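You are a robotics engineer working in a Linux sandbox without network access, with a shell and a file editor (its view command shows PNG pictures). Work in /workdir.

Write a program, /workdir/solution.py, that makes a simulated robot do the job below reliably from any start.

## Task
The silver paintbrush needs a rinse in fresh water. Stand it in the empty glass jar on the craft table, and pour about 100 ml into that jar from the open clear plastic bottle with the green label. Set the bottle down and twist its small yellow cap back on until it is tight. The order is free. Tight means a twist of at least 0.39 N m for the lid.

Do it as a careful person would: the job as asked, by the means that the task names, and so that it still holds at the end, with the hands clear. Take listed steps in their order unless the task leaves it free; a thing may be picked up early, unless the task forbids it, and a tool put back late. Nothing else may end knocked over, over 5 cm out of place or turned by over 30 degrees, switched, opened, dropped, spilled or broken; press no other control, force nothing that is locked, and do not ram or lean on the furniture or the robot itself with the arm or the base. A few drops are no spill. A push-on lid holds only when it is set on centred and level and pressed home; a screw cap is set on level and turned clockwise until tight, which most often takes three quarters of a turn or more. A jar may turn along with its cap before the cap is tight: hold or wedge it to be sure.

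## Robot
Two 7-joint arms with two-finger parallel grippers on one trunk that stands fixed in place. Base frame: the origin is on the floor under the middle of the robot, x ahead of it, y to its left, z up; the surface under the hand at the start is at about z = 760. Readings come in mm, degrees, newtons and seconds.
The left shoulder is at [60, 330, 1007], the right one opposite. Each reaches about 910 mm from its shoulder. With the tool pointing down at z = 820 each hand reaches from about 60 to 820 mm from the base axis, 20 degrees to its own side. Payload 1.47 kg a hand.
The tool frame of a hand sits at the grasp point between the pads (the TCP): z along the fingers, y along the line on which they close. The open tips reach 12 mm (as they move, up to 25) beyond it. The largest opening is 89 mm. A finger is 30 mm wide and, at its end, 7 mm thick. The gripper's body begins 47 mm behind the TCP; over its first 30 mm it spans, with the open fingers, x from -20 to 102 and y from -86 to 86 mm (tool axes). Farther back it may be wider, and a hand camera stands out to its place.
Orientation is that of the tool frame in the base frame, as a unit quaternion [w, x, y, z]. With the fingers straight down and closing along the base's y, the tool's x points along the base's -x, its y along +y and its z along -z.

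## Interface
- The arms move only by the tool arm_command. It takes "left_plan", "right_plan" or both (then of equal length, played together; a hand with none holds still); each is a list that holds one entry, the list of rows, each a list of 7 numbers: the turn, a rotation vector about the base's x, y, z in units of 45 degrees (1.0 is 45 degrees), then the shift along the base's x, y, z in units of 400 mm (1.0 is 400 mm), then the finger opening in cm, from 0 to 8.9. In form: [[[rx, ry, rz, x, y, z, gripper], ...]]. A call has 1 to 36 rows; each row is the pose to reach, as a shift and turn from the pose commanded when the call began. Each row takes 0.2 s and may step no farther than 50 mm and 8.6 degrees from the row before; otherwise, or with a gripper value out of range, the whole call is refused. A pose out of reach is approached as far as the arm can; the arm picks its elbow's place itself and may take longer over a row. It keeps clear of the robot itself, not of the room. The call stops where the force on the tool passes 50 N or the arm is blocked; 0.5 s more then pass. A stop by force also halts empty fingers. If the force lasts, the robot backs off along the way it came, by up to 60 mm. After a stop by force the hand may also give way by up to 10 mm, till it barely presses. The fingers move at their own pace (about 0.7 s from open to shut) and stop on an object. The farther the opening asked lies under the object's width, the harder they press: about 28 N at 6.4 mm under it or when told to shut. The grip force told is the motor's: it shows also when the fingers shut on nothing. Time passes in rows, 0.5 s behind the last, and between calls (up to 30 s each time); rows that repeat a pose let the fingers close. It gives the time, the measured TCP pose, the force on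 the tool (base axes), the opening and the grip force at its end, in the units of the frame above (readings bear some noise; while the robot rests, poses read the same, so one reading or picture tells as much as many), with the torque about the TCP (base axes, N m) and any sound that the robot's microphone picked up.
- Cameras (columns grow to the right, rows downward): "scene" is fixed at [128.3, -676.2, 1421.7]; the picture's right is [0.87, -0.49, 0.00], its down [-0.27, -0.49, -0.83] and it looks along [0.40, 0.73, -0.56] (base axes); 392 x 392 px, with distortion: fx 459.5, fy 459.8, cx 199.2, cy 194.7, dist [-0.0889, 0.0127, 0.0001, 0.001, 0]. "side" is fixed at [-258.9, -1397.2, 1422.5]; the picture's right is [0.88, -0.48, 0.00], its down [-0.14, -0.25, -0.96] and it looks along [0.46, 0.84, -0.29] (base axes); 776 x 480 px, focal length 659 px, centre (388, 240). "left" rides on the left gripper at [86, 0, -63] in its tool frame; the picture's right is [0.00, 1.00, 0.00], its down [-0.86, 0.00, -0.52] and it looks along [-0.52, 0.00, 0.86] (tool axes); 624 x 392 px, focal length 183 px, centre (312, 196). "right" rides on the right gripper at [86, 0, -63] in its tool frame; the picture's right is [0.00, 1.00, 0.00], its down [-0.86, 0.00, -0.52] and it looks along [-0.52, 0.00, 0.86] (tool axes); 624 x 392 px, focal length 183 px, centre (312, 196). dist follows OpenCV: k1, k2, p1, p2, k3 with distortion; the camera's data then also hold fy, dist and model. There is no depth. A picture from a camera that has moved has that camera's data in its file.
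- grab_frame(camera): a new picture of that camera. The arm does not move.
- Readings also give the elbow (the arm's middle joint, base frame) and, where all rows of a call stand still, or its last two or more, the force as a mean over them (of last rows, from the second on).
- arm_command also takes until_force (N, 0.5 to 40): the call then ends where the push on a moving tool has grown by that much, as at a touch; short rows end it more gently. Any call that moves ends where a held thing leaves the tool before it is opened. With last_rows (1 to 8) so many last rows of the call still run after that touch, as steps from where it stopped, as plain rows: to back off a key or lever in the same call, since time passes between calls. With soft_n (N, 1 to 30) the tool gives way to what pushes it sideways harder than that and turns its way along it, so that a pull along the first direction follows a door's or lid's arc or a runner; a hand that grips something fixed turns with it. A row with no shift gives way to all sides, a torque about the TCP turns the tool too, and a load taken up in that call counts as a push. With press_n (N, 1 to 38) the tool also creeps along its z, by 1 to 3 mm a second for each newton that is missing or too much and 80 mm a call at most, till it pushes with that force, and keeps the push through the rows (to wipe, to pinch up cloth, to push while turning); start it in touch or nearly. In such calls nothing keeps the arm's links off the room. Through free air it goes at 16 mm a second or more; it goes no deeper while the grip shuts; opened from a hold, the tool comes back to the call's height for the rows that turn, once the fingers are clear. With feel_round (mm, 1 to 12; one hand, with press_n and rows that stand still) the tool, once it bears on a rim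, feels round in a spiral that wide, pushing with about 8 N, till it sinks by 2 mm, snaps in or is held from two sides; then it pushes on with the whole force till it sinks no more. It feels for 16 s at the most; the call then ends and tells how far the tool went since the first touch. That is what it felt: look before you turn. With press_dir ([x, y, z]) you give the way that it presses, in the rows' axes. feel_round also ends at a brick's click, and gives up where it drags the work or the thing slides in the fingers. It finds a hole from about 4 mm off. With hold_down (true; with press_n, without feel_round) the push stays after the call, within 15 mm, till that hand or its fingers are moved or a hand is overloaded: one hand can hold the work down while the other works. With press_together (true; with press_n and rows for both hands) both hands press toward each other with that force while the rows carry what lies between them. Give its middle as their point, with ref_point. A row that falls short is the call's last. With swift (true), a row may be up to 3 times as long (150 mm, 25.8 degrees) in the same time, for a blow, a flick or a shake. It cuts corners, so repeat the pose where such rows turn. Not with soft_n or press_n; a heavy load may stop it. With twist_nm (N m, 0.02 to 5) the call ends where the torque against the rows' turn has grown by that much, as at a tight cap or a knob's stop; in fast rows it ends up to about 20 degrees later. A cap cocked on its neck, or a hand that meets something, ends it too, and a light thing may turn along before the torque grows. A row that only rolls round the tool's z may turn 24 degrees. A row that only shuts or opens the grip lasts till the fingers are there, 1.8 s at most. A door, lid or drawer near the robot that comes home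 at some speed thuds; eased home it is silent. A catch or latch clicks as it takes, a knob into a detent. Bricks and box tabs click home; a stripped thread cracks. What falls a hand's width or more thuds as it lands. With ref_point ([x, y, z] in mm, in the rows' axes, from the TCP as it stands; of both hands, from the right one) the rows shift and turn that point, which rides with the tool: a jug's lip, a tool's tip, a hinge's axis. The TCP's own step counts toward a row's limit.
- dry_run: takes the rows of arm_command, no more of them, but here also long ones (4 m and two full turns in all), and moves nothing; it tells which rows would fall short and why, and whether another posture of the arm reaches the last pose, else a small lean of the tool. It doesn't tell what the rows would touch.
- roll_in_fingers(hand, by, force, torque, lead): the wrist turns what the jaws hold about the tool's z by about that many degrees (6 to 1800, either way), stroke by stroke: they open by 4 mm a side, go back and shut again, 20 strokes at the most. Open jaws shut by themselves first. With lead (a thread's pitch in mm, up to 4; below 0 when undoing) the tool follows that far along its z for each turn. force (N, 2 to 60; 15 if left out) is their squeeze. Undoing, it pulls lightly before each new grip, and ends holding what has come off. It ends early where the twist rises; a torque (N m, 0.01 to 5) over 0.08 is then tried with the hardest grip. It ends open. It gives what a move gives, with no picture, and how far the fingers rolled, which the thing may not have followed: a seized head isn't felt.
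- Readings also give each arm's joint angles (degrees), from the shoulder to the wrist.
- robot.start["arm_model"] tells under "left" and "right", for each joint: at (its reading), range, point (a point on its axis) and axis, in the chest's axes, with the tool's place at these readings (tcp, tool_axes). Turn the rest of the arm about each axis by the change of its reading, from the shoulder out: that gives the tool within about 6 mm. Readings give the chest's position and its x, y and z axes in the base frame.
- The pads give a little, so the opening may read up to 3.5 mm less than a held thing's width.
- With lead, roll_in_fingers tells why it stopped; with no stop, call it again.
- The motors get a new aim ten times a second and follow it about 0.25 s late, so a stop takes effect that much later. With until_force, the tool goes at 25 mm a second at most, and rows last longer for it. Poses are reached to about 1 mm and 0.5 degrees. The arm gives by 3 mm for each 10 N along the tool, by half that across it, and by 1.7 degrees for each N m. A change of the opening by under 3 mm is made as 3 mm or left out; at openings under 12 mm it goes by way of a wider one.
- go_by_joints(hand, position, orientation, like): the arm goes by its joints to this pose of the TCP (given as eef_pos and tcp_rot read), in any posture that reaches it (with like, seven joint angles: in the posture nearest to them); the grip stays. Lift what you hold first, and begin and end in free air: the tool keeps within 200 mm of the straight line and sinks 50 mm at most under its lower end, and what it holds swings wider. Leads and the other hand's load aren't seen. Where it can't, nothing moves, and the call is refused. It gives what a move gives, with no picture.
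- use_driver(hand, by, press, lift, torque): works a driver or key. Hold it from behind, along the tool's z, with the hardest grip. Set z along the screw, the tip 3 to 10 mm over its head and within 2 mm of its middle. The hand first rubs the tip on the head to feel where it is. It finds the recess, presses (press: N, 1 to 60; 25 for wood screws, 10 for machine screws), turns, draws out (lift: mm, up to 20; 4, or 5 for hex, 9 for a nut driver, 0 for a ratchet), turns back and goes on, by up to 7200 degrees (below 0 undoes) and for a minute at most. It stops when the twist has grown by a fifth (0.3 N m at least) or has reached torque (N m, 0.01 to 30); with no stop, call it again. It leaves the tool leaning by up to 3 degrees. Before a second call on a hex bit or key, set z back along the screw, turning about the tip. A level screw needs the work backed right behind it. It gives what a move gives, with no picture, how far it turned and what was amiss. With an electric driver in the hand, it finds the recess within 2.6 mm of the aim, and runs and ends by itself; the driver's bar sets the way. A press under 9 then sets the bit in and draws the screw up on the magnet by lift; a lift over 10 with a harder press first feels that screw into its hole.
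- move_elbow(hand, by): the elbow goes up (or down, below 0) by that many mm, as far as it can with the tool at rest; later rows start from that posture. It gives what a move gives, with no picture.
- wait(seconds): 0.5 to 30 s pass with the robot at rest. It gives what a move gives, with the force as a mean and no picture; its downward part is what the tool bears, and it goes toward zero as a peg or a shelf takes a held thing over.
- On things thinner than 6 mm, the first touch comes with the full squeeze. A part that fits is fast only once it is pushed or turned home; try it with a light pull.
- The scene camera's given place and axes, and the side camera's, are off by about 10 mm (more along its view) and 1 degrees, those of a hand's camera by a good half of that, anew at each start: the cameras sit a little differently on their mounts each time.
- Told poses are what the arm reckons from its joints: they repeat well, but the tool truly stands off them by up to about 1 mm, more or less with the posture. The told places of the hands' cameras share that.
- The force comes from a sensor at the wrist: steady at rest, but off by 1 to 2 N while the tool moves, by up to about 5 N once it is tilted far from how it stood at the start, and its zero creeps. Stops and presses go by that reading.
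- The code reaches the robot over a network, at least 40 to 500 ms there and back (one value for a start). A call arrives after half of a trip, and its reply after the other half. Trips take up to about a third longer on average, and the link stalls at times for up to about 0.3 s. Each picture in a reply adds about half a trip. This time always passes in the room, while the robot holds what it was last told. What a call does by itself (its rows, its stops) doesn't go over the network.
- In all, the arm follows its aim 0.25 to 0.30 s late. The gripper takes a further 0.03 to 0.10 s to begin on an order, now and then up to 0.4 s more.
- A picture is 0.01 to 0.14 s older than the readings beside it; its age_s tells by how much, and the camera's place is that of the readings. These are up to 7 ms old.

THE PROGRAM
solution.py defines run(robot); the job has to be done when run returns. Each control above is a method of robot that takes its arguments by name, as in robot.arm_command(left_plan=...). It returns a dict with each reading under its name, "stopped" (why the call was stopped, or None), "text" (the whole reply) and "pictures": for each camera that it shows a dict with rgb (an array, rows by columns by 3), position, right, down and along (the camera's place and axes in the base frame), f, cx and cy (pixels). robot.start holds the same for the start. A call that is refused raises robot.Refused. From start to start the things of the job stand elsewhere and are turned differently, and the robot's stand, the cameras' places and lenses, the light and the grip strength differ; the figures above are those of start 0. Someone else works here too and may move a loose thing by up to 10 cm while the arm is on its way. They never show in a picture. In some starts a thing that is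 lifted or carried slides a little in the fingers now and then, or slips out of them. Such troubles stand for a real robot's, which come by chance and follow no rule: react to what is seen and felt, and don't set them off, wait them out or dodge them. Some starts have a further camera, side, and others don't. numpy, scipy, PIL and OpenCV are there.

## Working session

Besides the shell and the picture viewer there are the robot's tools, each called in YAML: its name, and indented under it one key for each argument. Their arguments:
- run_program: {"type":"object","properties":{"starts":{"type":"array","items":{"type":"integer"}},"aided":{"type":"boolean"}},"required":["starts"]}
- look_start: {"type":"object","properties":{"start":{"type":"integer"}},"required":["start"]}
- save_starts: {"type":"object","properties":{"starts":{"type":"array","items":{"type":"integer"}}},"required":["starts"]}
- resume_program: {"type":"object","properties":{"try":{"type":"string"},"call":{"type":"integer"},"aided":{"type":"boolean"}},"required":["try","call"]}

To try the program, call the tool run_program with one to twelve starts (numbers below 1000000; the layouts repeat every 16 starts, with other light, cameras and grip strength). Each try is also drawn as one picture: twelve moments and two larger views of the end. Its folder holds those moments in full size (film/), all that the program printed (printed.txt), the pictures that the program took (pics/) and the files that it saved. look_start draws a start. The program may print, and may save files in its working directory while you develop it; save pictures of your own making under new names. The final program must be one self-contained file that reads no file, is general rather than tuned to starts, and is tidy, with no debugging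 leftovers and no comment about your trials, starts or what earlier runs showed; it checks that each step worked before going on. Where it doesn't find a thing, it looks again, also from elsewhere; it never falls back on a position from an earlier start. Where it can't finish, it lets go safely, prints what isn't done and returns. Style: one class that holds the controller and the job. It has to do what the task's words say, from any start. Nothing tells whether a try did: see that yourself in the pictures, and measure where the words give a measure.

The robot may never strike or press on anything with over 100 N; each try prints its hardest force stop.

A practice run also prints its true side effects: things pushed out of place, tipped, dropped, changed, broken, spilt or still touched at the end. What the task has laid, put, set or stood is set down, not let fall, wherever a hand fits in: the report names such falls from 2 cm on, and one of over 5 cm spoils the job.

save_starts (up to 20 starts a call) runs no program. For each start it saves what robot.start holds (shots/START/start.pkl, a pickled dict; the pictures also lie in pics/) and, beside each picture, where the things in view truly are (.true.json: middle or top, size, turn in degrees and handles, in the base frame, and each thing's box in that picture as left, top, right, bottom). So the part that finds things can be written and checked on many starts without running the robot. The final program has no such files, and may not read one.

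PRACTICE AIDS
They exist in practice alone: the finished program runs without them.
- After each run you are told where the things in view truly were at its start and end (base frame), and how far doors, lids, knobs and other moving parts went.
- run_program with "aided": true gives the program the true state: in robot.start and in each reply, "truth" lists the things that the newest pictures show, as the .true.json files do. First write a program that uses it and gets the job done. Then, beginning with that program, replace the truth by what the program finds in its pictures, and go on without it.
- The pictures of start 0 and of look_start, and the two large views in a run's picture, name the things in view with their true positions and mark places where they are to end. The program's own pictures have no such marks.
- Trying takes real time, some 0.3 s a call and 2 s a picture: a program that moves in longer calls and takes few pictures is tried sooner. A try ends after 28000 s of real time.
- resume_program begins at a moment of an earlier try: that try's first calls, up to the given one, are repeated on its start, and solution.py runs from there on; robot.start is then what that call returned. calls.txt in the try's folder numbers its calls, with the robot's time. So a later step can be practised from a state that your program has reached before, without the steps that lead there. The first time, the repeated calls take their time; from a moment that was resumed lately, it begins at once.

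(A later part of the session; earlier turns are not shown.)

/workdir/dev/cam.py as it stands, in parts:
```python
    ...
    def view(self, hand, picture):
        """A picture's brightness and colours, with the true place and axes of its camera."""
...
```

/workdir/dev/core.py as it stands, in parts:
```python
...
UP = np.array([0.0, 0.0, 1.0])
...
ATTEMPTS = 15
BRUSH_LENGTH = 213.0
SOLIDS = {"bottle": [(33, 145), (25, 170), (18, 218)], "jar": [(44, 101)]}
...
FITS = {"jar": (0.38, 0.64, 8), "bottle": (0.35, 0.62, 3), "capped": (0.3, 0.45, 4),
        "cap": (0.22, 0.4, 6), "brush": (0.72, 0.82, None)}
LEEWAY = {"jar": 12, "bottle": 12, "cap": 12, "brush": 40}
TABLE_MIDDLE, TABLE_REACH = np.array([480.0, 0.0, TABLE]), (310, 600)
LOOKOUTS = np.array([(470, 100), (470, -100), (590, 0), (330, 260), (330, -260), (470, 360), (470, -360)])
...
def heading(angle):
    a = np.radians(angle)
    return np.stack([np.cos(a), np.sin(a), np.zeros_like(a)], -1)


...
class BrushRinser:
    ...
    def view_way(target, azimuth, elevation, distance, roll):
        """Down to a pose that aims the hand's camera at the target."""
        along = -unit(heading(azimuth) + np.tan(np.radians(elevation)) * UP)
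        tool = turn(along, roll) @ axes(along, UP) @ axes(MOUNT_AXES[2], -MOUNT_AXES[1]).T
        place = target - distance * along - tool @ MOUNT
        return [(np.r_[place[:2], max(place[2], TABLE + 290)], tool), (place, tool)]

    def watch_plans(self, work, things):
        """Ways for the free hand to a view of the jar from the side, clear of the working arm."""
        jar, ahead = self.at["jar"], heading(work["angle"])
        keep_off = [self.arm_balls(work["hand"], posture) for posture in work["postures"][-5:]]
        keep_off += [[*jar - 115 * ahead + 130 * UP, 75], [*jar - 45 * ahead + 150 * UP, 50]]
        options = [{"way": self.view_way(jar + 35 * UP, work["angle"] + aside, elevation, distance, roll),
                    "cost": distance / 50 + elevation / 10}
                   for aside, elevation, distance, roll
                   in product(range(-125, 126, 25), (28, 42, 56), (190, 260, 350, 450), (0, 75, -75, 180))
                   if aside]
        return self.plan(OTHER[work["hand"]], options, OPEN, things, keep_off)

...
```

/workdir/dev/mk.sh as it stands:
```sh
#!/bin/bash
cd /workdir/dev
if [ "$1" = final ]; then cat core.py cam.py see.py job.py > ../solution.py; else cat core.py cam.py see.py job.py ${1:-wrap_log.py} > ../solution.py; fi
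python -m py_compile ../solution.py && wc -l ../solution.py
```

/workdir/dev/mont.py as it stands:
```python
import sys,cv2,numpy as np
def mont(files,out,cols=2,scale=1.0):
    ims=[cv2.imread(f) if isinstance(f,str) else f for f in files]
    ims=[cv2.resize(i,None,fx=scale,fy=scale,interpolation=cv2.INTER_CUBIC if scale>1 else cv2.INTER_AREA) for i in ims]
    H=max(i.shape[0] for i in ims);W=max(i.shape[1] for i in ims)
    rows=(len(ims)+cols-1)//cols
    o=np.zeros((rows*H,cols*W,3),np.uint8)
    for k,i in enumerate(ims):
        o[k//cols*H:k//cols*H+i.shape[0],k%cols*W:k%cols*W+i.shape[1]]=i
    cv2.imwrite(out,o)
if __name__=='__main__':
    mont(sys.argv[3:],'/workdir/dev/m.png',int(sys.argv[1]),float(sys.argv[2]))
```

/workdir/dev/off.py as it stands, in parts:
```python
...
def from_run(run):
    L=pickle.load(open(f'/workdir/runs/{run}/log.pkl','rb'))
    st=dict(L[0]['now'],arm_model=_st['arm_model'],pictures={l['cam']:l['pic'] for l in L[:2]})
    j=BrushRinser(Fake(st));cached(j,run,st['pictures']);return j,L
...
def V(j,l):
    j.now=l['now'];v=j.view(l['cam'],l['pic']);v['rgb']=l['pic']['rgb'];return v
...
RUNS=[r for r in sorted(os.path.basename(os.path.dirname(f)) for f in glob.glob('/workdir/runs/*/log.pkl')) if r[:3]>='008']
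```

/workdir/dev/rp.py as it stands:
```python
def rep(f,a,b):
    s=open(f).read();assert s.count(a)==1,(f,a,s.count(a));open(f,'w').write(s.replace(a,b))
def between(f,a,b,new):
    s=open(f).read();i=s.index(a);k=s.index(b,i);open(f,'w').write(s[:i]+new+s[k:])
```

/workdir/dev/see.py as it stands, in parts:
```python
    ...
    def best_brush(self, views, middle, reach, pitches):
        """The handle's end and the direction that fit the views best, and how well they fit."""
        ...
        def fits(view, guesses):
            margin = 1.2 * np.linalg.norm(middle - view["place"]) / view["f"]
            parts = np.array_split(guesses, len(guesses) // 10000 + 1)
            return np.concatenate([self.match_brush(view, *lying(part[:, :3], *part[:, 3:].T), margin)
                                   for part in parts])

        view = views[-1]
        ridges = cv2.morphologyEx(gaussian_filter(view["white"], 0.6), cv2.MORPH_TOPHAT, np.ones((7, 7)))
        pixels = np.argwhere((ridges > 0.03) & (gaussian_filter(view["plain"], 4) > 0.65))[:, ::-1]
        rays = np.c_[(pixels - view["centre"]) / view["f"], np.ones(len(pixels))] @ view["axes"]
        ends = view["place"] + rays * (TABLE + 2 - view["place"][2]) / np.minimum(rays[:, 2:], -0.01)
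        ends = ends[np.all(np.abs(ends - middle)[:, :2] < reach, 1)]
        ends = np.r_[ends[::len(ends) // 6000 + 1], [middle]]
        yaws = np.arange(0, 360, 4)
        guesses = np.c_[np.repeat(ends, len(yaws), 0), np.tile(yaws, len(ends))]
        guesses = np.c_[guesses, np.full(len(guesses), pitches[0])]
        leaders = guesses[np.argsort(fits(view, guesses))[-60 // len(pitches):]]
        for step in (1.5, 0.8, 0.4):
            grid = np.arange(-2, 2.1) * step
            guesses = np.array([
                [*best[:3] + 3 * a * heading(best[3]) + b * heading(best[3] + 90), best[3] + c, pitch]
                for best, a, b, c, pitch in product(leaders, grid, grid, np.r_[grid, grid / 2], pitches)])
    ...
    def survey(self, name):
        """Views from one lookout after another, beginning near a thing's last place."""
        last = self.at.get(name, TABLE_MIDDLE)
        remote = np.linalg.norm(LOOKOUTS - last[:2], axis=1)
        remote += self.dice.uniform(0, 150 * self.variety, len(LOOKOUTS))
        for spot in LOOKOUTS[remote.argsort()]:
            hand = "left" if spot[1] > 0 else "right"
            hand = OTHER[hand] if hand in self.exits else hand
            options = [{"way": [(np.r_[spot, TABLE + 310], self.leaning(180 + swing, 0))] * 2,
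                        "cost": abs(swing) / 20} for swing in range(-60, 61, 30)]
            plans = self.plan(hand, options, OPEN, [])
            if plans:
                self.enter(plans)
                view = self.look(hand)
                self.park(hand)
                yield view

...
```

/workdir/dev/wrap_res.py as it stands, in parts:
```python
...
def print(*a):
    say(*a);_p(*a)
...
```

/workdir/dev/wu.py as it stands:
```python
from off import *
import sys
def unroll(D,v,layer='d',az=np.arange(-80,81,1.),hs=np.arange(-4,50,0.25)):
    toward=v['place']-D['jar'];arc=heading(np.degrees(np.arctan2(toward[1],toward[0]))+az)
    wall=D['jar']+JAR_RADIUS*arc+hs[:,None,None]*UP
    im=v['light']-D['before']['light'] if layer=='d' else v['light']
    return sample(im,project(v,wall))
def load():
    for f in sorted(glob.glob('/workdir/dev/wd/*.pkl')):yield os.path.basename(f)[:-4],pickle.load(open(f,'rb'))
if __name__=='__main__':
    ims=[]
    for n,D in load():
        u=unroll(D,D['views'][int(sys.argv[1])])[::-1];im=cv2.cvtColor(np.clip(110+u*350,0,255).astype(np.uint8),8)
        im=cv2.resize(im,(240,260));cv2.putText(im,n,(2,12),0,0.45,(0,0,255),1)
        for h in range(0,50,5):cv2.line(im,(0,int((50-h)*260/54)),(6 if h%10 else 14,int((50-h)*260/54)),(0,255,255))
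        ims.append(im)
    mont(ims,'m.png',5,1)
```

```bash
cd /workdir/dev; sed -n 305,420p core.py
```

```text
        alike = np.abs(grouped[:, :, None] - grouped[:, None]).max(-1) < 0.35
        alike &= (miss < 0.01).reshape(len(firsts), 1, len(seeds))
        miss[np.tril(alike, -1).any(-1).ravel()] = 1
        everything = [name for name in SOLIDS if name in self.at]
        start_gap = self.clearance(hand, current[None], self.opening[hand], robot_balls, everything)
        for share in np.linspace(0.1, 1, 10):
            left = np.flatnonzero(miss < 0.01)
            if not len(left):
                return []
            gap = self.clearance(hand, current + share * (q[left] - current), self.opening[hand],
                                 robot_balls, everything)
            miss[left[gap < min(20, start_gap[0] - 2)]] = 1
        pick = (entry.reshape(-1, 1) * len(seeds) + np.arange(len(seeds))).ravel()
        which = np.repeat(np.arange(len(options)), len(seeds))
        q, miss = q[pick], miss[pick]

        q, which = q[miss < 0.01], which[miss < 0.01]
        postures = q[:, None]
        worst = np.tile([1e3, 1e3, 0.0], (len(q), 1))
        for leg in range(1, places.shape[1]):
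            shift = places[:, leg] - places[:, leg - 1]
            spin = Rotation.from_matrix(tools[:, leg] @ tools[:, leg - 1].transpose(0, 2, 1)).as_rotvec()
            size = np.maximum(np.linalg.norm(shift, axis=1) / 40, np.linalg.norm(spin, axis=1) / 0.17)
            count = int(size[which].max(initial=0)) + 1
            for k in range(1, count + 1):
                if not len(q):
                    return []
                place = (places[:, leg - 1] + shift * k / count)[which]
                tool = (Rotation.from_rotvec(spin * k / count).as_matrix() @ tools[:, leg - 1])[which]
                before = q
                q, miss = self.solve(hand, q, place, tool, 3)
                load = None
                if leg > options[0].get("loaded", np.inf):
                    load = loads[which]
                    load[..., :3] = place[:, None] + load[..., :3] @ tool.transpose(0, 2, 1)
                gap = self.clearance(hand, q, opening, robot_balls, things, load)
                slack = np.degrees(np.minimum(q - low, high - q))
                slack[:, 3] = np.minimum(slack[:, 3], np.degrees(q[:, 3]) - 32)
                rate = np.abs(q - before).max(1) / np.maximum(size[which] / count, 0.1)
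                worst = np.c_[np.minimum(worst[:, 0], gap), np.minimum(worst[:, 1], slack.min(1)),
                              np.maximum(worst[:, 2], rate)]
                fine = (miss < 0.01) & (gap > 1) & (slack.min(1) > 2)
                q, which, postures, worst = q[fine], which[fine], postures[fine], worst[fine]
            postures = np.concatenate([postures, q[:, None]], 1)
        cost = (6 * np.maximum(0, 1 - worst[:, 0] / 30) ** 2 + 4 * np.maximum(0, 1 - worst[:, 1] / 25) ** 2
                + 3 * worst[:, 2] + 0.12 * np.abs(postures[:, 0] - current).sum(1)
                + self.dice.uniform(0, self.variety, len(q)))
        for spot in self.poor_spots:
            cost += 2 * np.any(np.linalg.norm(places + tools @ MOUNT - spot, axis=-1) < 70, 1)[which]
        ranked = [dict(options[i], hand=hand, postures=path, room=room, cost=c + options[i].get("cost", 0))
                  for i, path, room, c in zip(which, postures, worst[:, 0], cost)]
        return sorted(ranked, key=lambda plan: plan["cost"])

    @staticmethod
    def least_cost(plans):
        return min([plan["cost"] for plan in plans], default=np.inf)

    def enter(self, plans):
        """Take up the first pose of the best plan that the robot agrees to; return that plan."""
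        for plan in sorted(plans, key=lambda plan: plan["cost"])[:8]:
            hand, way = plan["hand"], plan["way"]
            quaternion = Rotation.from_matrix(way[0][1]).as_quat(scalar_first=True)
            try:
                self.call("go_by_joints", hand=hand, position=way[0][0].tolist(),
                          orientation=quaternion.tolist(), like=np.degrees(plan["postures"][0]).tolist())
            except self.robot.Refused:
                continue
            self.aim[hand] = way[0]
            if self.now["stopped"]:
                self.aim[hand] = self.pose(hand)
                raise RuntimeError(f"the {hand} hand was stopped: {self.now['stopped']}")
            trial = {hand + "_plan": [self.rows(hand, way[1:], way[0])]}
            if "fall short" not in self.call("dry_run", **trial)["text"]:
                return plan
        raise RuntimeError("no clear way was found")

    def park_pose(self, hand):
        side = SIDE[hand]
        return np.array([310.0, 420.0 * side, 1150.0]), axes(-UP - 0.45 * heading(90 * side), heading(180))

    def park(self, hand):
        pose = self.park_pose(hand)
        if np.linalg.norm(self.aim[hand][0] - pose[0]) > 5:
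            with suppress(RuntimeError):
                self.enter(self.plan(hand, [{"way": [pose, pose]}], self.opening[hand], []))

    # ---------------------------------------------------------------- ways

    def bottle_way(self, angle, stations=((85, 250), (62, 115))):
        """From stations (behind, above) to a grip round the bottle, with the fingers nearly level."""
        ahead = heading(angle)
        tool = axes(ahead - DIP * UP, UP)
        hold = self.at["bottle"] + GRIP_HEIGHT * UP + GRIP_DEPTH * ahead
        return [(hold - behind * ahead + above * UP, tool) for behind, above in (*stations, (0, 0))]

    def pour_pose(self, angle, tilt):
        """The pose that tips the bottle forward with its lip low over the jar's middle."""
        ahead = heading(angle)
        back = np.interp(tilt, [0, 45, 85], [60, 2, 6])
        heights = np.arange(LIP_HEIGHT + 1)
        along, across = heights - LIP_HEIGHT, np.interp(heights, *BOTTLE_OUTLINE) - LIP_RADIUS
        sin, cos = np.sin(np.radians(tilt)), np.cos(np.radians(tilt))
        over_table = np.interp(tilt, [25, POUR_READY], [85, 55])
        over_jar = np.interp(tilt, [0, 15, 40, 70], [LIFT, 140, 130, 114])
        floor = np.interp(along * sin + across * cos - back, [-100, -52], [over_table, over_jar])
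        lip = self.at["jar"] - back * ahead + np.max(floor - along * cos + across * sin) * UP
        tip = turn(np.cross(UP, ahead), tilt)
        reach = (LIP_HEIGHT - GRIP_HEIGHT) * UP + (LIP_RADIUS - GRIP_DEPTH) * ahead
        tool = tip @ axes(ahead - DIP * UP, UP)
        return lip - tip @ reach - np.minimum(tool @ self.creep, [np.inf, np.inf, 0]), tool

    def pour_plans(self):
        options = []
        pours = {angle: [self.pour_pose(angle, tilt) for tilt in (0, 25, 50, 75, 100)]
                 for angle in range(0, 360, 15)}
        for angle in range(0, 360, 15):
```

```bash
cd /workdir/dev; cat job.py; cat bq.py
```

```text
    # ---------------------------------------------------------------- handling

    def note_exit(self, hand, opening, out=None, thing=None):
        """Remember how a hand gets clear: it opens, then takes a way out or just backs off and up."""
        self.exits.pop(hand, None)
        self.exits[hand] = {"opening": opening, "out": out, "thing": thing, "carried": []}

    def put_back(self, hand, way):
        """Take what a hand carries back by the way it came, and lower it until it stands."""
        hold, *onward = way["carried"]
        self.move(hand, onward[::-1], step=25, swing=5)
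        if way["thing"] == "bottle" and onward:
            with suppress(LookupError, RuntimeError):
                self.find("jar")
            for plan in self.set_down_plans(hand)[:1]:
                _, above, hold, *way["out"] = plan["way"]
                self.move(hand, [above], step=25, swing=5)
                self.at["bottle"] = plan["spot"]
        self.touch(hand, hold[0] - 10 * UP, 4)

    def withdraw(self, hand):
        """Put back what the hand still carries, let go, glance back and park."""
        way = self.exits[hand]
        if way["carried"]:
            self.put_back(hand, way)
        del self.exits[hand]
        self.grip(hand, way["opening"])
        height = max(290, self.aim[hand][0][2] - TABLE + 100)
        self.move(hand, way["out"] or self.from_above(*self.aim[hand], height)[1::-1], step=20)
        if way["carried"] or way["thing"] in self.unsure:
            self.locate(way["thing"], [self.look(hand)], True)
        self.park(hand)
        self.grip(hand, OPEN)

    def withdraw_all(self):
        for hand in list(self.exits)[::-1]:
            with suppress(self.robot.Refused):
                self.withdraw(hand)
        for hand in SIDE:
            self.park(hand)

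    def take(self, name, plans, opening, widths, eye=None):
        """Grip a thing, looking at it twice on the way there; return the plan that was followed."""
        plan = self.enter(plans)
        hand = plan["hand"]
        way = [self.aim[hand]]
        self.note_exit(hand, opening, way[::-1])
        self.confirm(eye or hand, name)
        self.grip(hand, opening)
        for pose in plan["approach"]()[1:-1]:
            self.descend(hand, pose)
            way.append(pose)
            self.note_exit(hand, opening, way[::-1])
        self.confirm(eye or hand, name)
        hold = plan["approach"]()[-1]
        self.move(hand, [hold], step=5, until_force=6)
        if np.linalg.norm(self.aim[hand][0] - hold[0]) > 5:
            self.poor_spots.append(hold[0] + hold[1] @ MOUNT)
            raise RuntimeError(f"the fingers did not get round the {name}")
        if not widths[0] < self.grip(hand, 0) < widths[1]:
            raise RuntimeError(f"the fingers missed the {name}")
        return plan

    def holds(self, hand, name):
        return self.width(hand) > {"bottle": 20, "cap": 27, "brush": 3}[name]

    def check_hold(self, hand, name):
        if not self.holds(hand, name):
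            self.note_exit(hand, self.exits[hand]["opening"])
            self.unsure.add(name)
            raise RuntimeError(f"the {name} has slipped out")

    def carry(self, hand, name, poses, step=30):
        """Move a gripped thing, remembering the way back."""
        self.exits[hand]["thing"] = name
        for pose in poses:
            self.exits[hand]["carried"].append(self.aim[hand])
            try:
                self.go(hand, [pose], step=step, swing=6)
            finally:
                self.check_hold(hand, name)

    def watch_jar(self, work, things):
        """Bring the free hand's camera beside the jar; return that hand and its view."""
        hand = OTHER[work["hand"]]
        above, post = self.enter(self.watch_plans(work, things))["way"]
        self.note_exit(hand, OPEN, [above], "jar")
        self.confirm(hand, "jar")
        self.descend(hand, post)
        return hand, self.confirm(hand, "jar")

    # ---------------------------------------------------------------- the water

    def dose(self, hand, watcher, pose_at):
        """Tip the bottle little by little while the other hand's camera watches the level."""
        before, already = self.confirm(watcher, "jar"), self.poured
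        tilt, readings, forces = POUR_READY, [(self.now["t"], already)], []

        def gauge():
            view = self.look(watcher)
            place, fits = self.best_place(self.match_jar, [view], self.at["jar"], 12, 4)
            if fits[0] < 0.25 or np.linalg.norm(place - self.at["jar"]) > 8:
                self.unsure.add("jar")
                raise RuntimeError("the jar has moved")
            self.follow_collar(view, hand)
            forces.append(self.now[hand + "_wrist_force"][2])
            weighed = ML_PER_NEWTON * (np.mean(forces[-3:]) - np.mean(forces[:6]))
            added = self.water_added(view, before, already)
            if added or weighed > 70:
                self.poured = already + (added or weighed)
            readings.append((self.now["t"], self.poured))
            since, earlier = readings[-3:][0]
            return max(self.poured - earlier, 0) / max(self.now["t"] - since, 1)

        rate = 0
        try:
            while self.poured < 0.92 * DOSE:
                while self.poured + 1.2 * rate < DOSE - 3:
                    if tilt > 104:
                        raise LookupError("no more water comes out of the bottle")
                    flowing = self.poured > already + 10
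                    if not flowing:
                        tilt += 3 if tilt < 72 else 1.5
                    elif rate < 4:
                        tilt += np.interp(self.poured / DOSE, [0.4, 0.8], [0.7, 0.25])
                    self.go(hand, [pose_at(tilt)] * (2 if flowing else 7))
                    rate = gauge()
                self.go(hand, [pose_at(tilt - 10)] * 12, swing=5)
                gauge()
                tilt, rate = tilt - 1.5, 0
        finally:
            self.move(hand, [pose_at(max(tilt - 10, POUR_READY)), pose_at(POUR_READY)], step=15, swing=5)

    def pour(self):
        if self.poured > 0.85 * DOSE:
            return
        self.find("bottle", "jar")
        self.creep = np.zeros(3)
        plan = self.take("bottle", self.pour_plans(), OPEN, (55, 65))
        hand, pose_at = plan["hand"], partial(self.pour_pose, plan["angle"])

        def bring(poses):
            self.carry(hand, "bottle", poses, step=22)
            self.check_bottle(hand)

        bring([self.shifted(hand, LIFT * UP)])
        bring([pose_at(0)])
        watcher, _ = self.watch_jar(plan, ["jar"])
        bring([pose_at(tilt) for tilt in (0, 12, 25, 37, 45, POUR_READY)])
        self.dose(hand, watcher, pose_at)

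    # ---------------------------------------------------------------- the cap

    def shift_bottle(self, shift):
        plan = self.take("bottle", self.shift_plans(shift), OPEN, (55, 65))
        hand = plan["hand"]
        self.carry(hand, "bottle", [self.shifted(hand, 8 * UP), self.shifted(hand, 8 * UP + shift)], step=5)
        self.touch(hand, self.aim[hand][0] - 25 * UP, 4)
        self.note_exit(hand, OPEN, plan["way"][-2:])
        self.at["bottle"] = self.at["bottle"] + shift
        self.bumps.clear()

    def fetch_cap(self, goal, hands):
        """Pick the cap up and hold it with its underside at the goal."""
        plans = self.cap_plans(goal, hands)
        offsets = [self.at["bottle"] - self.at[name] for name in ("cap", "jar")]
        nearest = min(offsets, key=np.linalg.norm)
        if np.linalg.norm(nearest) < 130 and all(plan["room"] < 5 for plan in plans):
            self.shift_bottle(35 * unit(nearest))
            raise RuntimeError("the bottle stands in the way")
        plan = self.take("cap", plans, 50, (28, 35))
        hand = plan["hand"]
        hold, tool = self.aim[hand]
        self.carry(hand, "cap", [(hold + 20 * UP, tool), *plan["way"][3:]], step=45)
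        return plan

    def make_room_for_cap(self):
        """Move the cap to where a hand has room to tip it over."""
        here, costs = self.at["cap"], []
        spots = [np.array([x, y, TABLE]) for x in (300, 360, 420) for y in range(-240, 301, 60)]
        for spot in spots:
            self.at["cap"] = spot
            costs.append(self.least_cost(self.flip_plans()) + np.linalg.norm(spot - here) / 100)
        self.at["cap"] = here
        spot = spots[np.argmin(costs)]
        in_the_way = any(np.linalg.norm(np.cross(self.at[name] - here, unit(spot - here))) < 110
                         and 0 < (self.at[name] - here) @ (spot - here) for name in SOLIDS)
        plan = self.fetch_cap(spot + (240 if in_the_way else 30) * UP, SIDE)
        hand = plan["hand"]
        self.carry(hand, "cap", [self.cap_grip(spot + 20 * UP, plan["angle"], plan["lean"])])
        self.touch(hand, self.aim[hand][0] - 35 * UP, 3)
        self.note_exit(hand, 50)
        self.at["cap"] = spot

    def tip_cap(self):
        """Turn the cap closed side up: a quarter turn onto its edge, a new grip and another."""
        plans = self.flip_plans()
        if self.least_cost(plans) > 4 + self.variety:
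            return self.make_room_for_cap()
        plan = self.take("cap", plans, 50, (28, 35))
        hand, angle = plan["hand"], plan["angle"]
        self.note_exit(hand, 50)
        self.unsure.add("cap")
        for upright in (False, True):
            poses = self.quarter_turn(angle, upright)
            if upright:
                near, hold = self.from_above(*poses[0], 0)[1:]
                self.go(hand, [self.shifted(hand, 35 * UP)], step=10)
                self.go(hand, [(near[0] + 10 * UP, near[1])], step=15, swing=6)
                self.move(hand, [near, hold], step=4, until_force=4)
                self.grip(hand, 0)
                self.check_hold(hand, "cap")
            self.move(hand, poses[1:-1], step=15, swing=6)
            self.move(hand, poses[-1:], step=2, swing=2, until_force=3)
            self.check_hold(hand, "cap")
            self.grip(hand, 50)

    def right_cap(self):
        """See to it that the cap lies closed side up."""
        for _ in range(4):
            self.find("cap")
            if self.capped or not self.cap_flipped:
                return
            self.tip_cap()
            self.withdraw_all()
        raise RuntimeError("the cap could not be turned over")

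    def seat_cap(self, plan):
        """Set the cap on the neck. It is on once it sits well below its height on the lip."""
        hand = plan["hand"]
        self.confirm(hand, "bottle")
        place, tool = self.over_neck(plan["angle"], plan["lean"], 8)
        heights = []
        for spot in (place + 5 * heading(plan["angle"]), place):
            self.carry(hand, "cap", [(np.r_[self.aim[hand][0][:2], spot[2]], tool), (spot, tool)], step=10)
            self.move(hand, [(spot - 30 * UP, tool)], step=1.5, until_force=3)
            self.check_hold(hand, "cap")
            heights.append(self.pose(hand)[0][2])
        if heights[0] - heights[1] < 4.5:
            rows = {hand + "_plan": [self.rows(hand, [self.aim[hand]] * 3, self.aim[hand])]}
            self.call("arm_command", **rows, press_n=9, feel_round=5, press_dir=[0, 0, -1])
            self.aim[hand] = self.pose(hand)
        if not 4.5 <= heights[0] - self.pose(hand)[0][2] < 12:
            self.exits[hand]["carried"].append((place, tool))
            raise RuntimeError("the cap did not sink onto the neck")
        self.capped = True
        self.note_exit(hand, 50)
        self.grip(hand, 50)
        self.move(hand, self.from_above(*self.aim[hand], 340)[1::-1], step=20)

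    def roll_cap(self, hand, angle):
        """Screw the cap down, or up by an angle below zero; return why the turning stopped."""
        reply = self.call("roll_in_fingers", hand=hand, by=angle, force=20, torque=TIGHT,
                          lead=3 if angle > 0 else -3)
        self.aim[hand], self.opening[hand] = self.pose(hand), self.width(hand)
        self.turned += reply["fingers rolled"]
        return reply["stopped"] or ""

    def tighten(self, hand):
        plan = self.enter(self.twist_plans(hand))
        self.note_exit(hand, 50, plan["way"][:1])
        self.confirm(hand, "bottle")
        self.grip(hand, 50)
        self.descend(hand, plan["approach"]()[1])
        self.confirm(hand, "bottle")
        hold = plan["approach"]()[2]
        self.note_exit(hand, 50)
        self.move(hand, [hold], step=5, until_force=4)
        if np.linalg.norm(self.aim[hand][0] - hold[0]) > 3:
            raise RuntimeError("the fingers did not get round the cap")
        why = self.roll_cap(hand, 720)
        slipped_at = re.search(r"about ([\d.]+) N m", why)
        twist = TIGHT if "torque asked for" in why else float(slipped_at[1]) if slipped_at else 0
        if twist < 0.85 * TIGHT or self.width(hand) < 42:
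            raise RuntimeError(f"the cap did not come tight: {why}")
        if self.turned < 140:
            self.roll_cap(hand, -self.turned - 30)
            self.turned = 0.0
            raise RuntimeError("the cap jammed before it was screwed down")

    def close_bottle(self):
        self.find("bottle", "jar")
        if not self.capped:
            self.right_cap()
        twists = [plan for hand in SIDE for plan in self.twist_plans(hand)[:1]
                  if self.hold_plans(OTHER[hand], plan)]
        if self.capped:
            plan = self.enter(twists)
            self.note_exit(plan["hand"], OPEN, plan["way"][:1])
        else:
            goal = self.at["bottle"] + (LIP_HEIGHT + 40) * UP
            plan = self.fetch_cap(goal, [twist["hand"] for twist in twists])
        hand = plan["hand"]
        twist = next(twist for twist in twists if twist["hand"] == hand)
        self.take("bottle", self.hold_plans(OTHER[hand], twist), OPEN, (55, 65), eye=hand)
        if not self.capped:
            self.seat_cap(plan)
        self.tighten(hand)

    # ---------------------------------------------------------------- the brush

    def stand_brush(self):
        self.unsure.add("brush")
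        self.find("bottle", "jar", "brush")
        plans = self.watchable(self.brush_plans("left") + self.brush_plans("right"), list(SOLIDS))
        plan = self.take("brush", plans, 30, (3, 14))
        hand = plan["hand"]
        way = partial(self.stand_way, *self.brush_in(self.aim[hand]), plan["angle"])
        self.carry(hand, "brush", self.exits[hand]["out"] + way()[:1], step=35)
        watcher, before = self.watch_jar(plan, list(SOLIDS))
        self.carry(hand, "brush", way()[1:2], step=25)
        self.confirm(watcher, "jar")
        over, inside, down, *out = way()[1:]
        self.carry(hand, "brush", [over])
        self.exits[hand]["carried"].append(over)
        self.move(hand, [inside, down], step=4, swing=2, until_force=3)
        arrived = np.linalg.norm(self.aim[hand][0] - down[0]) < 40
        if self.holds(hand, "brush"):
            if not arrived:
                raise RuntimeError("the brush did not go into the jar")
            self.confirm(watcher, "jar")
        self.note_exit(hand, 30, out if arrived else None)
        self.withdraw(hand)
        if not self.brush_stands(self.confirm(watcher, "jar"), before):
            raise RuntimeError("the brush is not seen in the jar")

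    # ---------------------------------------------------------------- the job

    def attempt(self, step):
        """Try a step again and again, by other ways each time; return what kept it from working."""
        for count in range(ATTEMPTS):
            self.variety = 0.4 * min(count, 4)
            try:
                return step()
            except LookupError as lack:
                return str(lack)
            except (RuntimeError, self.robot.Refused) as setback:
                trouble = str(setback)
            finally:
                self.withdraw_all()
        return trouble

    def run(self):
        views = []
        for hand in SIDE:
            picture = self.robot.start["pictures"][hand]
            self.calibrate(hand, picture)
            views.append(self.view(hand, picture))
        for name in ("jar", "bottle", "cap"):
            self.locate(name, views, False)
        for hand in SIDE:
            self.note_exit(hand, OPEN, [self.aim[hand]])
        self.withdraw_all()
        for step, goal in ((self.pour, "pouring 100 ml into the jar"),
                           (self.close_bottle, "screwing the cap on"),
                           (self.stand_brush, "standing the brush in the jar")):
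            trouble = self.attempt(step)
            if trouble:
                print(f"Not done: {goal} ({trouble}).")


def run(robot):
    BrushRinser(robot).run()
import glob,re,pickle,numpy as np
np.set_printoptions(precision=2,suppress=True,linewidth=200)
dev=[];T=[];F=[]
for f in sorted(glob.glob('/workdir/runs/0[23]*/out.txt')):
    if f[14:17]<'021' or 'start131' in f and '026' in f or '025_start108' in f:continue
    t=open(f).read()
    G=np.array([[float(x) for x in m] for m in re.findall(r'gauge<dose\n\s+fit jar \[\s*(\S+)\s+(\S+)\s*\] \[(\d+)',t)])
    if len(G):dev.append((np.linalg.norm(G[:,:2]-G[0,:2],axis=1).max().round(1),G[:,2].min(),f[14:-8]))
    S=re.findall(r'go_ \w \S+ \[([^\]]*)\][^\n]*\n\s+LOOK \d+ \w+ survey<find\n[^\n]*\n\s+fit brush \[([^\]]*)\] \[([^\]]*)\] \[([^\]]*)\]',t)
    for p,e,d,s in S:
        p=np.array(eval(p));e=np.array(e.split(),float);d=np.array(d.split(),float);s=float(s)
        ok=abs(d[0])<20 and d[1]>0 and 610<e[0]<695 and e[1]<-20
        (T if ok else F).append((round(np.linalg.norm(e[:2]-p[:2]+[86,0])),s))
print(sorted(dev)[-6:],sorted(dev,key=lambda d:d[1])[:4]);T=np.array(T);print(len(T),np.percentile(T[:,0],[0,50,90,100]),np.sort(T[:,1])[:22]);print(sorted(F))
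```

```bash
cd /workdir/dev; python bq.py; grep -n "survey<find" -A2 ../runs/035_start303/out.txt | head -60; cat off.py; cat wrap_log.py
```

```text
[(np.float64(4.0), np.float64(71.0), '035_start305'), (np.float64(4.2), np.float64(59.0), '023_start60'), (np.float64(4.2), np.float64(62.0), '034_start243'), (np.float64(4.3), np.float64(73.0), '023_start61'), (np.float64(4.8), np.float64(70.0), '025_start112'), (np.float64(8.0), np.float64(62.0), '035_start307')] [(np.float64(1.0), np.float64(54.0), '034_start261'), (np.float64(3.9), np.float64(54.0), '034_start291'), (np.float64(3.2), np.float64(56.0), '025_start117'), (np.float64(3.6), np.float64(57.0), '021_start51')]
88 [127.  343.5 384.3 486. ] [60.6 70.9 73.2 74.9 75.7 75.8 76.6 76.8 77.1 78.2 78.5 80.3 83.3 86.3 86.6 86.8 87.4 88.2 88.3 89.  89.4 89.6]
[(218, 60.8), (358, 57.1), (383, 73.6), (383, 74.2), (383, 76.8), (419, 85.3), (420, 71.9), (455, 62.8), (511, 67.5), (515, 72.5), (600, 74.1), (603, 88.6), (603, 94.4), (608, 87.6)]
258:   LOOK 54 left survey<find
259-196 go_ l 388.3 [310.8, 419.8, 1149.9] F [-0.3, -0.3, 0.8] w 88.7  
260-     fit brush [631.8 -42.6 762. ] [ 4.2 99.5  8.7] [70.9]
--
262:   LOOK 55 right survey<find
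263-201 go_ r 400.6 [309.5, -420.2, 1149.9] F [0.7, -0.4, -0.3] w 88.7  
264-     fit brush [649.5 176.7 762. ] [-60.9  78.9   8.7] [74.2]
--
266:   LOOK 56 right survey<find
267-206 go_ r 409.8 [309.8, -419.9, 1149.3] F [0.6, -0.1, 0.3] w 88.7  
268-     fit brush [628.2 -28.9 762. ] [ 5.5 99.5  8.7] [75.7]
--
270:   LOOK 57 left survey<find
271-211 go_ l 417.1 [310.6, 418.8, 1150.1] F [-0.5, -0.2, 0.7] w 88.7  
272-     fit brush [751.5 171.3 762. ] [-57.6  81.3   8.7] [72.5]
--
274:   LOOK 58 right survey<find
275-216 go_ r 424.0 [310.1, -420.7, 1150.0] F [0.5, 0.2, -0.1] w 88.7  
276-     fit brush [656.3 187.1 762. ] [-65.   75.5   8.7] [87.6]
--
287:   LOOK 60 right survey<find
288-229 go_ r 458.4 [309.7, -420.0, 1149.4] F [0.2, -0.1, 0.2] w 88.7  
289-     fit brush [627.8 -34.1 762. ] [ 4.8 99.5  8.7] [80.3]
--
291:   LOOK 61 left survey<find
292-234 go_ l 465.6 [309.5, 420.6, 1150.0] F [-0.3, 0.1, 0.7] w 88.7  
293-     fit brush [631.6 -40.3 762. ] [ 4.8 99.5  8.7] [60.6]
--
295:   LOOK 62 left survey<find
296-239 go_ l 472.4 [309.6, 420.1, 1150.0] F [-0.1, -0.1, 0.7] w 88.7  
297-     fit brush [631.6 -57.5 762. ] [ 2.9 99.6  8.7] [76.8]
--
299:   LOOK 63 right survey<find
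300-244 go_ r 480.7 [309.9, -420.5, 1149.9] F [0.6, 0.0, -0.2] w 88.7  
301-     fit brush [649.2 177.3 762. ] [-59.1  80.2   8.7] [73.6]
--
303:   LOOK 64 left survey<find
304-249 go_ l 487.1 [309.8, 420.6, 1150.3] F [-0.3, -0.1, 0.7] w 88.7  
305-     fit brush [748.1 177.3 762. ] [-57.9  81.1   8.7] [67.5]
--
307:   LOOK 65 right survey<find
308-254 go_ r 493.2 [309.5, -420.6, 1149.6] F [0.1, -0.3, -0.3] w 88.7  
309-     fit brush [652.3 184.8 762. ] [-56.2  82.2   8.7] [94.4]
--
320:   LOOK 67 right survey<find
321-267 go_ r 528.2 [310.1, -419.7, 1149.6] F [0.5, -0.1, -0.2] w 88.7  
322-     fit brush [627.9 -30.  762. ] [ 4.4 99.5  8.7] [76.6]
--
324:   LOOK 68 left survey<find
325-272 go_ l 539.6 [309.7, 420.0, 1150.2] F [-0.2, -0.2, 0.8] w 88.7  
326-     fit brush [632.1 -43.3 762. ] [ 2.5 99.6  8.7] [74.9]
--
328:   LOOK 69 left survey<find
329-277 go_ l 547.1 [309.9, 420.3, 1150.0] F [0.0, 0.2, 0.6] w 88.7  
330-     fit brush [633.5 -36.5 762. ] [ 2.5 99.6  8.7] [73.2]
--
332:   LOOK 70 left survey<find
333-282 go_ l 554.6 [309.7, 421.6, 1150.7] F [-0.6, 0.4, 0.7] w 88.7  
334-     fit brush [677.5 121.7 762. ] [-57.7  81.2   8.7] [62.8]
--
import pickle,glob,json,os,numpy as np,cv2,time
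from mont import mont
src=''.join(open(f'/workdir/dev/{n}.py').read() for n in ('core','cam','see') if os.path.exists(f'/workdir/dev/{n}.py'))
exec(compile(src,'src','exec'))
np.set_printoptions(precision=2,suppress=True,linewidth=200)
NAMES={'rinsing jar':'jar','water bottle':'bottle','lid':'cap','round paintbrush':'brush'}
_st=pickle.load(open('/workdir/shots/0/start.pkl','rb'))
class Fake:
    def __init__(s,start): s.start=start
def cached(j,key,pics):
    f='/workdir/dev/cal/'+key+'.npy';os.makedirs('/workdir/dev/cal',exist_ok=True)
    if os.path.exists(f): j.mount_error=dict(zip(SIDE,np.load(f)))
    else:
        for h in SIDE:j.calibrate(h,pics[h])
        np.save(f,[j.mount_error[h] for h in SIDE])
def from_run(run):
    L=pickle.load(open(f'/workdir/runs/{run}/log.pkl','rb'))
    st=dict(L[0]['now'],arm_model=_st['arm_model'],pictures={l['cam']:l['pic'] for l in L[:2]})
    j=BrushRinser(Fake(st));cached(j,run,st['pictures']);return j,L
def from_shot(i):
    st=pickle.load(open(f'/workdir/shots/{i}/start.pkl','rb'));j=BrushRinser(Fake(st));cached(j,f'shot{i}',st['pictures'])
    T={}
    for f in glob.glob(f'/workdir/shots/{i}/pics/*.true.json'):
        for o in json.load(open(f))['things']:
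            if o['name'] in NAMES:T[NAMES[o['name']]]=o
    return j,[dict(cam=h,tag='start',now=st,pic=st['pictures'][h],truth=T) for h in SIDE]
def V(j,l):
    j.now=l['now'];v=j.view(l['cam'],l['pic']);v['rgb']=l['pic']['rgb'];return v
def tp(l,k): return np.r_[l['truth'][k]['centre'][:2],760.]
def plane(v,o,u,w,ur,wr,s,im=None):
    U,W=np.meshgrid(np.arange(ur[0],ur[1],1/s),np.arange(wr[0],wr[1],1/s))
    m=project(v,np.asarray(o)+U[...,None]*np.asarray(u)+W[...,None]*np.asarray(w)).astype(np.float32)
    return cv2.remap(np.ascontiguousarray(v['rgb'][...,::-1]) if im is None else im,m[...,0],m[...,1],cv2.INTER_CUBIC)
def ring(c,r,z,n=72): return c+r*heading(np.arange(n)*360/n)+z*UP
def crop(v,pts,size=300,draw=(),pad=1.25,im=None):
    u=project(v,pts).reshape(-1,2);c=(u.min(0)+u.max(0))/2;h=max(np.ptp(u,axis=0).max()/2*pad,10);s=size/2/h
    M=np.array([[s,0,size/2-s*c[0]],[0,s,size/2-s*c[1]]])
    o=cv2.warpAffine(np.ascontiguousarray(v['rgb'][...,::-1]) if im is None else im,M,(size,size),flags=cv2.INTER_CUBIC)
    for d in draw:
        for p in project(v,d).reshape(-1,2)@M[:,:2].T+M[:,2]:
            if np.abs(p).max()<5000:cv2.circle(o,(int(p[0]*16),int(p[1]*16)),12,(0,0,255),-1,16,4)
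    return o
RUNS=[r for r in sorted(os.path.basename(os.path.dirname(f)) for f in glob.glob('/workdir/runs/*/log.pkl')) if r[:3]>='008']


import pickle, traceback, time
_f=open('out.txt','w');_p=print
def say(*a):
    _p(*a,file=_f);_f.flush()
def print(*a):
    say(*a);_p(*a)
np.set_printoptions(precision=1,suppress=True,linewidth=200)
NAMES={'rinsing jar':'jar','water bottle':'bottle','lid':'cap','round paintbrush':'brush'}
class Dev(BrushRinser):
    def __init__(s,robot):
        super().__init__(robot);s.log=[];s.T={};s.note(robot.start);s.n=0
        for c in SIDE: s.keep(c,robot.start['pictures'][c],'start',robot.start)
    def keep(s,c,pic,tag,r):
        s.log.append(dict(cam=c,tag=tag,now={k:v for k,v in s.now.items() if k not in('pictures','text','arm_model','truth')},pic=dict(pic),truth=dict(s.T),seen=r.get('truth'),at=dict(s.at)))
    def note(s,r):
        for o in r.get('truth') or []:
            if o['name'] in NAMES:
                k=NAMES[o['name']];p=s.T.get(k)
                if p is None or np.abs(np.subtract(p['centre'],o['centre'])).max()>1.5 or abs(p.get('tilt',0)-o.get('tilt',0))>1.5:
                    say('      T',k,o['centre'],'yaw',o.get('yaw'),'tilt',o.get('tilt'))
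                s.T[k]=o
    def call(s,control,**a):
        try:r=super().call(control,**a)
        except s.robot.Refused as e:
            say('REFUSED',control,e);raise
        s.n+=1
        hs=[h for h in SIDE if h+'_plan' in a or a.get('hand')==h]
        if control=='dry_run':
            if 'fall short' in r['text']:say(s.n,control,r['text'][:150])
        elif hs:
            h=hs[0];say(s.n,control[:3],h[0],r['t'],r[h+'_eef_pos'],'F',r[h+'_wrist_force'],'w',r[h+'_gripper_width'],(r['stopped'] or '')[:90],
                [x for x in r['text'].split('\n') if not x.startswith(('left','right','t:','chest','stopped','truth','head pan','stops so'))] or '')
        for x in r['text'].split('\n'):
            if 'leant' in x or 'blocked' in x:print('CONTACT',s.n,x[:100])
        s.note(r);return r
    def look(s,hand):
        r=s.call('grab_frame',camera=hand);tag=traceback.extract_stack()[-2].name+'<'+traceback.extract_stack()[-3].name
        s.keep(hand,r['pictures'][hand],tag,r);say('   LOOK',len(s.log)-1,hand,tag);return s.view(hand,r['pictures'][hand])
    def best_place(s,match,*a):
        p,f=super().best_place(match,*a);k=match.__name__[6:];t=s.T.get({'capped':'bottle'}.get(k,k))
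        say('     fit',k,p[:2],np.round(f*100),'err',p[:2]-t['centre'][:2] if t else '');return p,f
    def best_brush(s,*a):
        r=super().best_brush(*a);say('     fit brush',r[0],r[1]*100,r[2]*100);return r
    def water_added(s,*a):
        r=super().water_added(*a);say('     water',round(r,1));return r
    def follow_collar(s,*a):
        c=s.creep;super().follow_collar(*a)
        if c is not s.creep:print('creep',s.creep,s.now['t'])
    def set_down_plans(s,h):
        P=super().set_down_plans(h);w=P and P[0]['way']
        if not P or np.abs(w[0][1]-w[1][1]).max()>0.05 or np.linalg.norm(P[0]['spot']-s.at['bottle'])>1:print('set down',P and (round(P[0]['cost'],1),P[0]['spot'],round(np.degrees(Rotation.from_matrix(w[1][1]@w[0][1].T).as_rotvec()[2]))),s.unsure)
        return P
    def shows_open_side(s,*a):
        r=super().shows_open_side(*a);say('     open side',r);return r
    def dose(s,hand,watcher,pose_at):
        w=lambda:s.call('wait',seconds=8)[hand+'_wrist_force'][2]
        a=w();b=w();p=s.poured;super().dose(hand,watcher,pose_at);w();c=w();v=s.look(watcher);print('weighed',round(102*(c-b)),'drift',round(102*(b-a)),'seen',round(s.poured-p))
    def attempt(s,step):
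        def logged():
            say('== STEP',step.__name__,s.now['t'])
            try:return step()
            except (RuntimeError,LookupError,s.robot.Refused) as e:
                print('!',step.__name__,s.n,s.now['t'],str(e)[:90],[f.name for f in traceback.extract_tb(e.__traceback__)][2:]);raise
        return super().attempt(logged)
def run(robot):
    j=Dev(robot)
    try:j.run()
    except Exception:print(traceback.format_exc())
    print('poured',round(j.poured),'t',j.now['t'],'calls',j.n,'looks',len(j.log))
    pickle.dump(j.log,open('log.pkl','wb'))
```

```bash
cd /workdir/dev; mkdir -p bak35; cp core.py cam.py see.py job.py bak35/; python - <<'E'
from rp import *
rep('core.py','"brush": (0.72, 0.82, None)}','"brush": (0.72, 0.78, None)}')
rep('see.py','''        ends = ends[np.all(np.abs(ends - middle)[:, :2] < reach, 1)]
''','''        ends = ends[np.all(np.abs(ends - middle)[:, :2] < reach, 1)]
        ends = ends[np.linalg.norm((ends - view["place"])[:, :2], axis=1) < BRUSH_SIGHT]
''')
rep('core.py','BRUSH_LENGTH = 213.0','BRUSH_LENGTH, BRUSH_SIGHT = 213.0, 400.0')
rep('see.py','''        """Views from one lookout after another, beginning near a thing's last place."""''','''        """Views from the lookouts, beginning near a thing's last place, and then from beside them."""''')
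rep('see.py','''        for spot in LOOKOUTS[remote.argsort()]:
''','''        spots = LOOKOUTS[remote.argsort()]
        for spot in np.r_[spots, spots + self.dice.uniform(-50, 50, spots.shape)]:
''')
rep('core.py','''        options = [{"way": self.view_way(jar + 35 * UP, work["angle"] + aside, elevation, distance, roll),
                    "cost": distance / 50 + elevation / 10}
                   for aside, elevation, distance, roll
                   in product(range(-125, 126, 25), (28, 42, 56), (190, 260, 350, 450), (0, 75, -75, 180))
                   if aside]
''','''        options = []
        for aside, elevation, distance, roll in product(
                np.r_[-125:0:25, 25:126:25], (28, 42, 56), (190, 260, 350, 450), (0, 75, -75, 180)):
            azimuth = work["angle"] + aside
            sight = jar + np.linspace(0, 0.8 * distance, 10)[:, None] * heading(azimuth)
            hidden = "bottle" in things and np.linalg.norm(sight - self.at["bottle"], axis=1).min() < 60
            options.append({"way": self.view_way(jar + 35 * UP, azimuth, elevation, distance, roll),
                            "cost": distance / 50 + elevation / 10 + 4 * hidden})
''')
rep('job.py','''self.at["jar"], 12, 4)
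            if fits[0] < 0.25 or np.linalg.norm(place - self.at["jar"]) > 8:''','''self.at["jar"], 16, 4)
            if fits[0] < 0.25 or np.linalg.norm(place - self.at["jar"]) > LEEWAY["jar"]:''')
E
./mk.sh; awk 'length>110' core.py cam.py see.py job.py
cat > bq2.py <<'E'
from off import *
import sys
for run in RUNS:
    if run[:3]<'034':continue
    j,L=from_run(run);out=[]
    for i,l in enumerate(L):
        if l['tag'].startswith('survey') :
            nxt=[m for m in L[i:] if 'brush' in m['at']]
            if not any(m['tag'].startswith('gauge') for m in L[:i]):continue
            if any(m['tag'].startswith('confirm<tighten') for m in L[i:]):continue
            v=V(j,l);p,a,f=j.best_brush([v],TABLE_MIDDLE,TABLE_REACH,[5]);e=np.linalg.norm(p-L[-1]['at']['brush'])
            out.append((int(f[0]*100),int(e)))
    print(run,out,flush=True)
E
time python bq2.py
```

```text
1371 ../solution.py
034_start128 [(95, 14)]
034_start131 [(95, 24)]
034_start220 [(94, 10)]
034_start228 [(91, 24)]
034_start232 [(94, 21)]
034_start243 [(93, 18)]
034_start254 [(86, 21)]
034_start257 [(96, 17)]
034_start261 [(94, 13)]
034_start273 [(96, 16), (97, 4)]
034_start285 [(90, 16)]
034_start291 [(95, 2)]
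035_start300 [(78, 25), (62, 211), (92, 4)]
035_start301 [(91, 24)]
035_start302 [(97, 14)]
035_start303 [(70, 13), (74, 233), (75, 26), (59, 205), (46, 528), (80, 21), (60, 15), (60, 178), (73, 233), (58, 208), (48, 525), (76, 25), (74, 12), (67, 179), (59, 205), (76, 232), (23, 246), (47, 528), (57, 292), (75, 13), (65, 179)]
035_start304 [(97, 12), (98, 11)]
035_start305 [(92, 28)]
035_start306 [(93, 21)]
035_start307 [(99, 14)]
035_start308 [(94, 4)]
035_start309 [(94, 19)]
035_start310 [(86, 20)]
035_start311 [(94, 13)]
real	2m3.030s
user	2m1.229s
sys	0m1.273s
```

```bash
cd /workdir/dev; cat wd.py wf.py; python wd.py >/dev/null; python wf.py -1 035; ls -t *.png | head -2
```

```text
# extract cropped pour data
from off import *
for run in [r for r in RUNS if r[:3]>='025']:
    if os.path.exists(f'wd/{run}.pkl'):continue
    j,L=from_run(run)
    B=[i for i,l in enumerate(L) if l['tag']=='confirm<dose']
    if not B:continue
    b=B[-1];G=[i for i,l in enumerate(L) if l['tag'] in('gauge<dose','dose<pour') and i>b]
    if not G:continue
    c=L[G[0]]['at']['jar'];vb=V(j,L[b]);u=project(vb,np.r_[ring(c,55,-10),ring(c,55,110)]);lo=np.maximum(u.min(0).astype(int)-4,0);hi=u.max(0).astype(int)+4
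    def keep(v):
        o={k:v[k] for k in('place','axes','f')};o['centre']=v['centre']-lo
        for k in('light','rgb','green','yellow'):o[k]=v[k][lo[1]:hi[1],lo[0]:hi[0]].copy()
        return o
    hand=OTHER[L[b]['cam']]
    pickle.dump(dict(jar=c,true=tp(L[b],'jar') if 'jar' in L[b]['truth'] else c,before=keep(vb),views=[keep(V(j,L[g])) for g in G],t=[L[g]['now']['t'] for g in G],F=[L[g]['now'][hand+'_wrist_force'][2] for g in G]),open(f'wd/{run}.pkl','wb'))
from off import *
from wu import load
import sys
ims=[]
for n,D in load():
    if len(sys.argv)>2 and n[:3]<sys.argv[2]:continue
    v=D['views'][int(sys.argv[1])];c=D['jar'];t=v['place']-c;right=unit(np.cross(UP,t));up=unit(np.cross(t,right))
    d=cv2.cvtColor(np.clip(110+(v['light']-D['before']['light'])*300,0,255).astype(np.uint8),8)
    im=plane(v,c+20*UP,right,-up,(-50,50),(-55,45),2.1,d);el=np.degrees(np.arcsin((t[2]-20)/np.linalg.norm(t)))
    cv2.putText(im,f"{n[1:3]}_{n[9:]} {np.linalg.norm(t):.0f} {el:.0f}",(2,12),0,0.45,(0,0,255),1);ims.append(im)
mont(ims,'m.png',6,1)
m.png
m1.png
```

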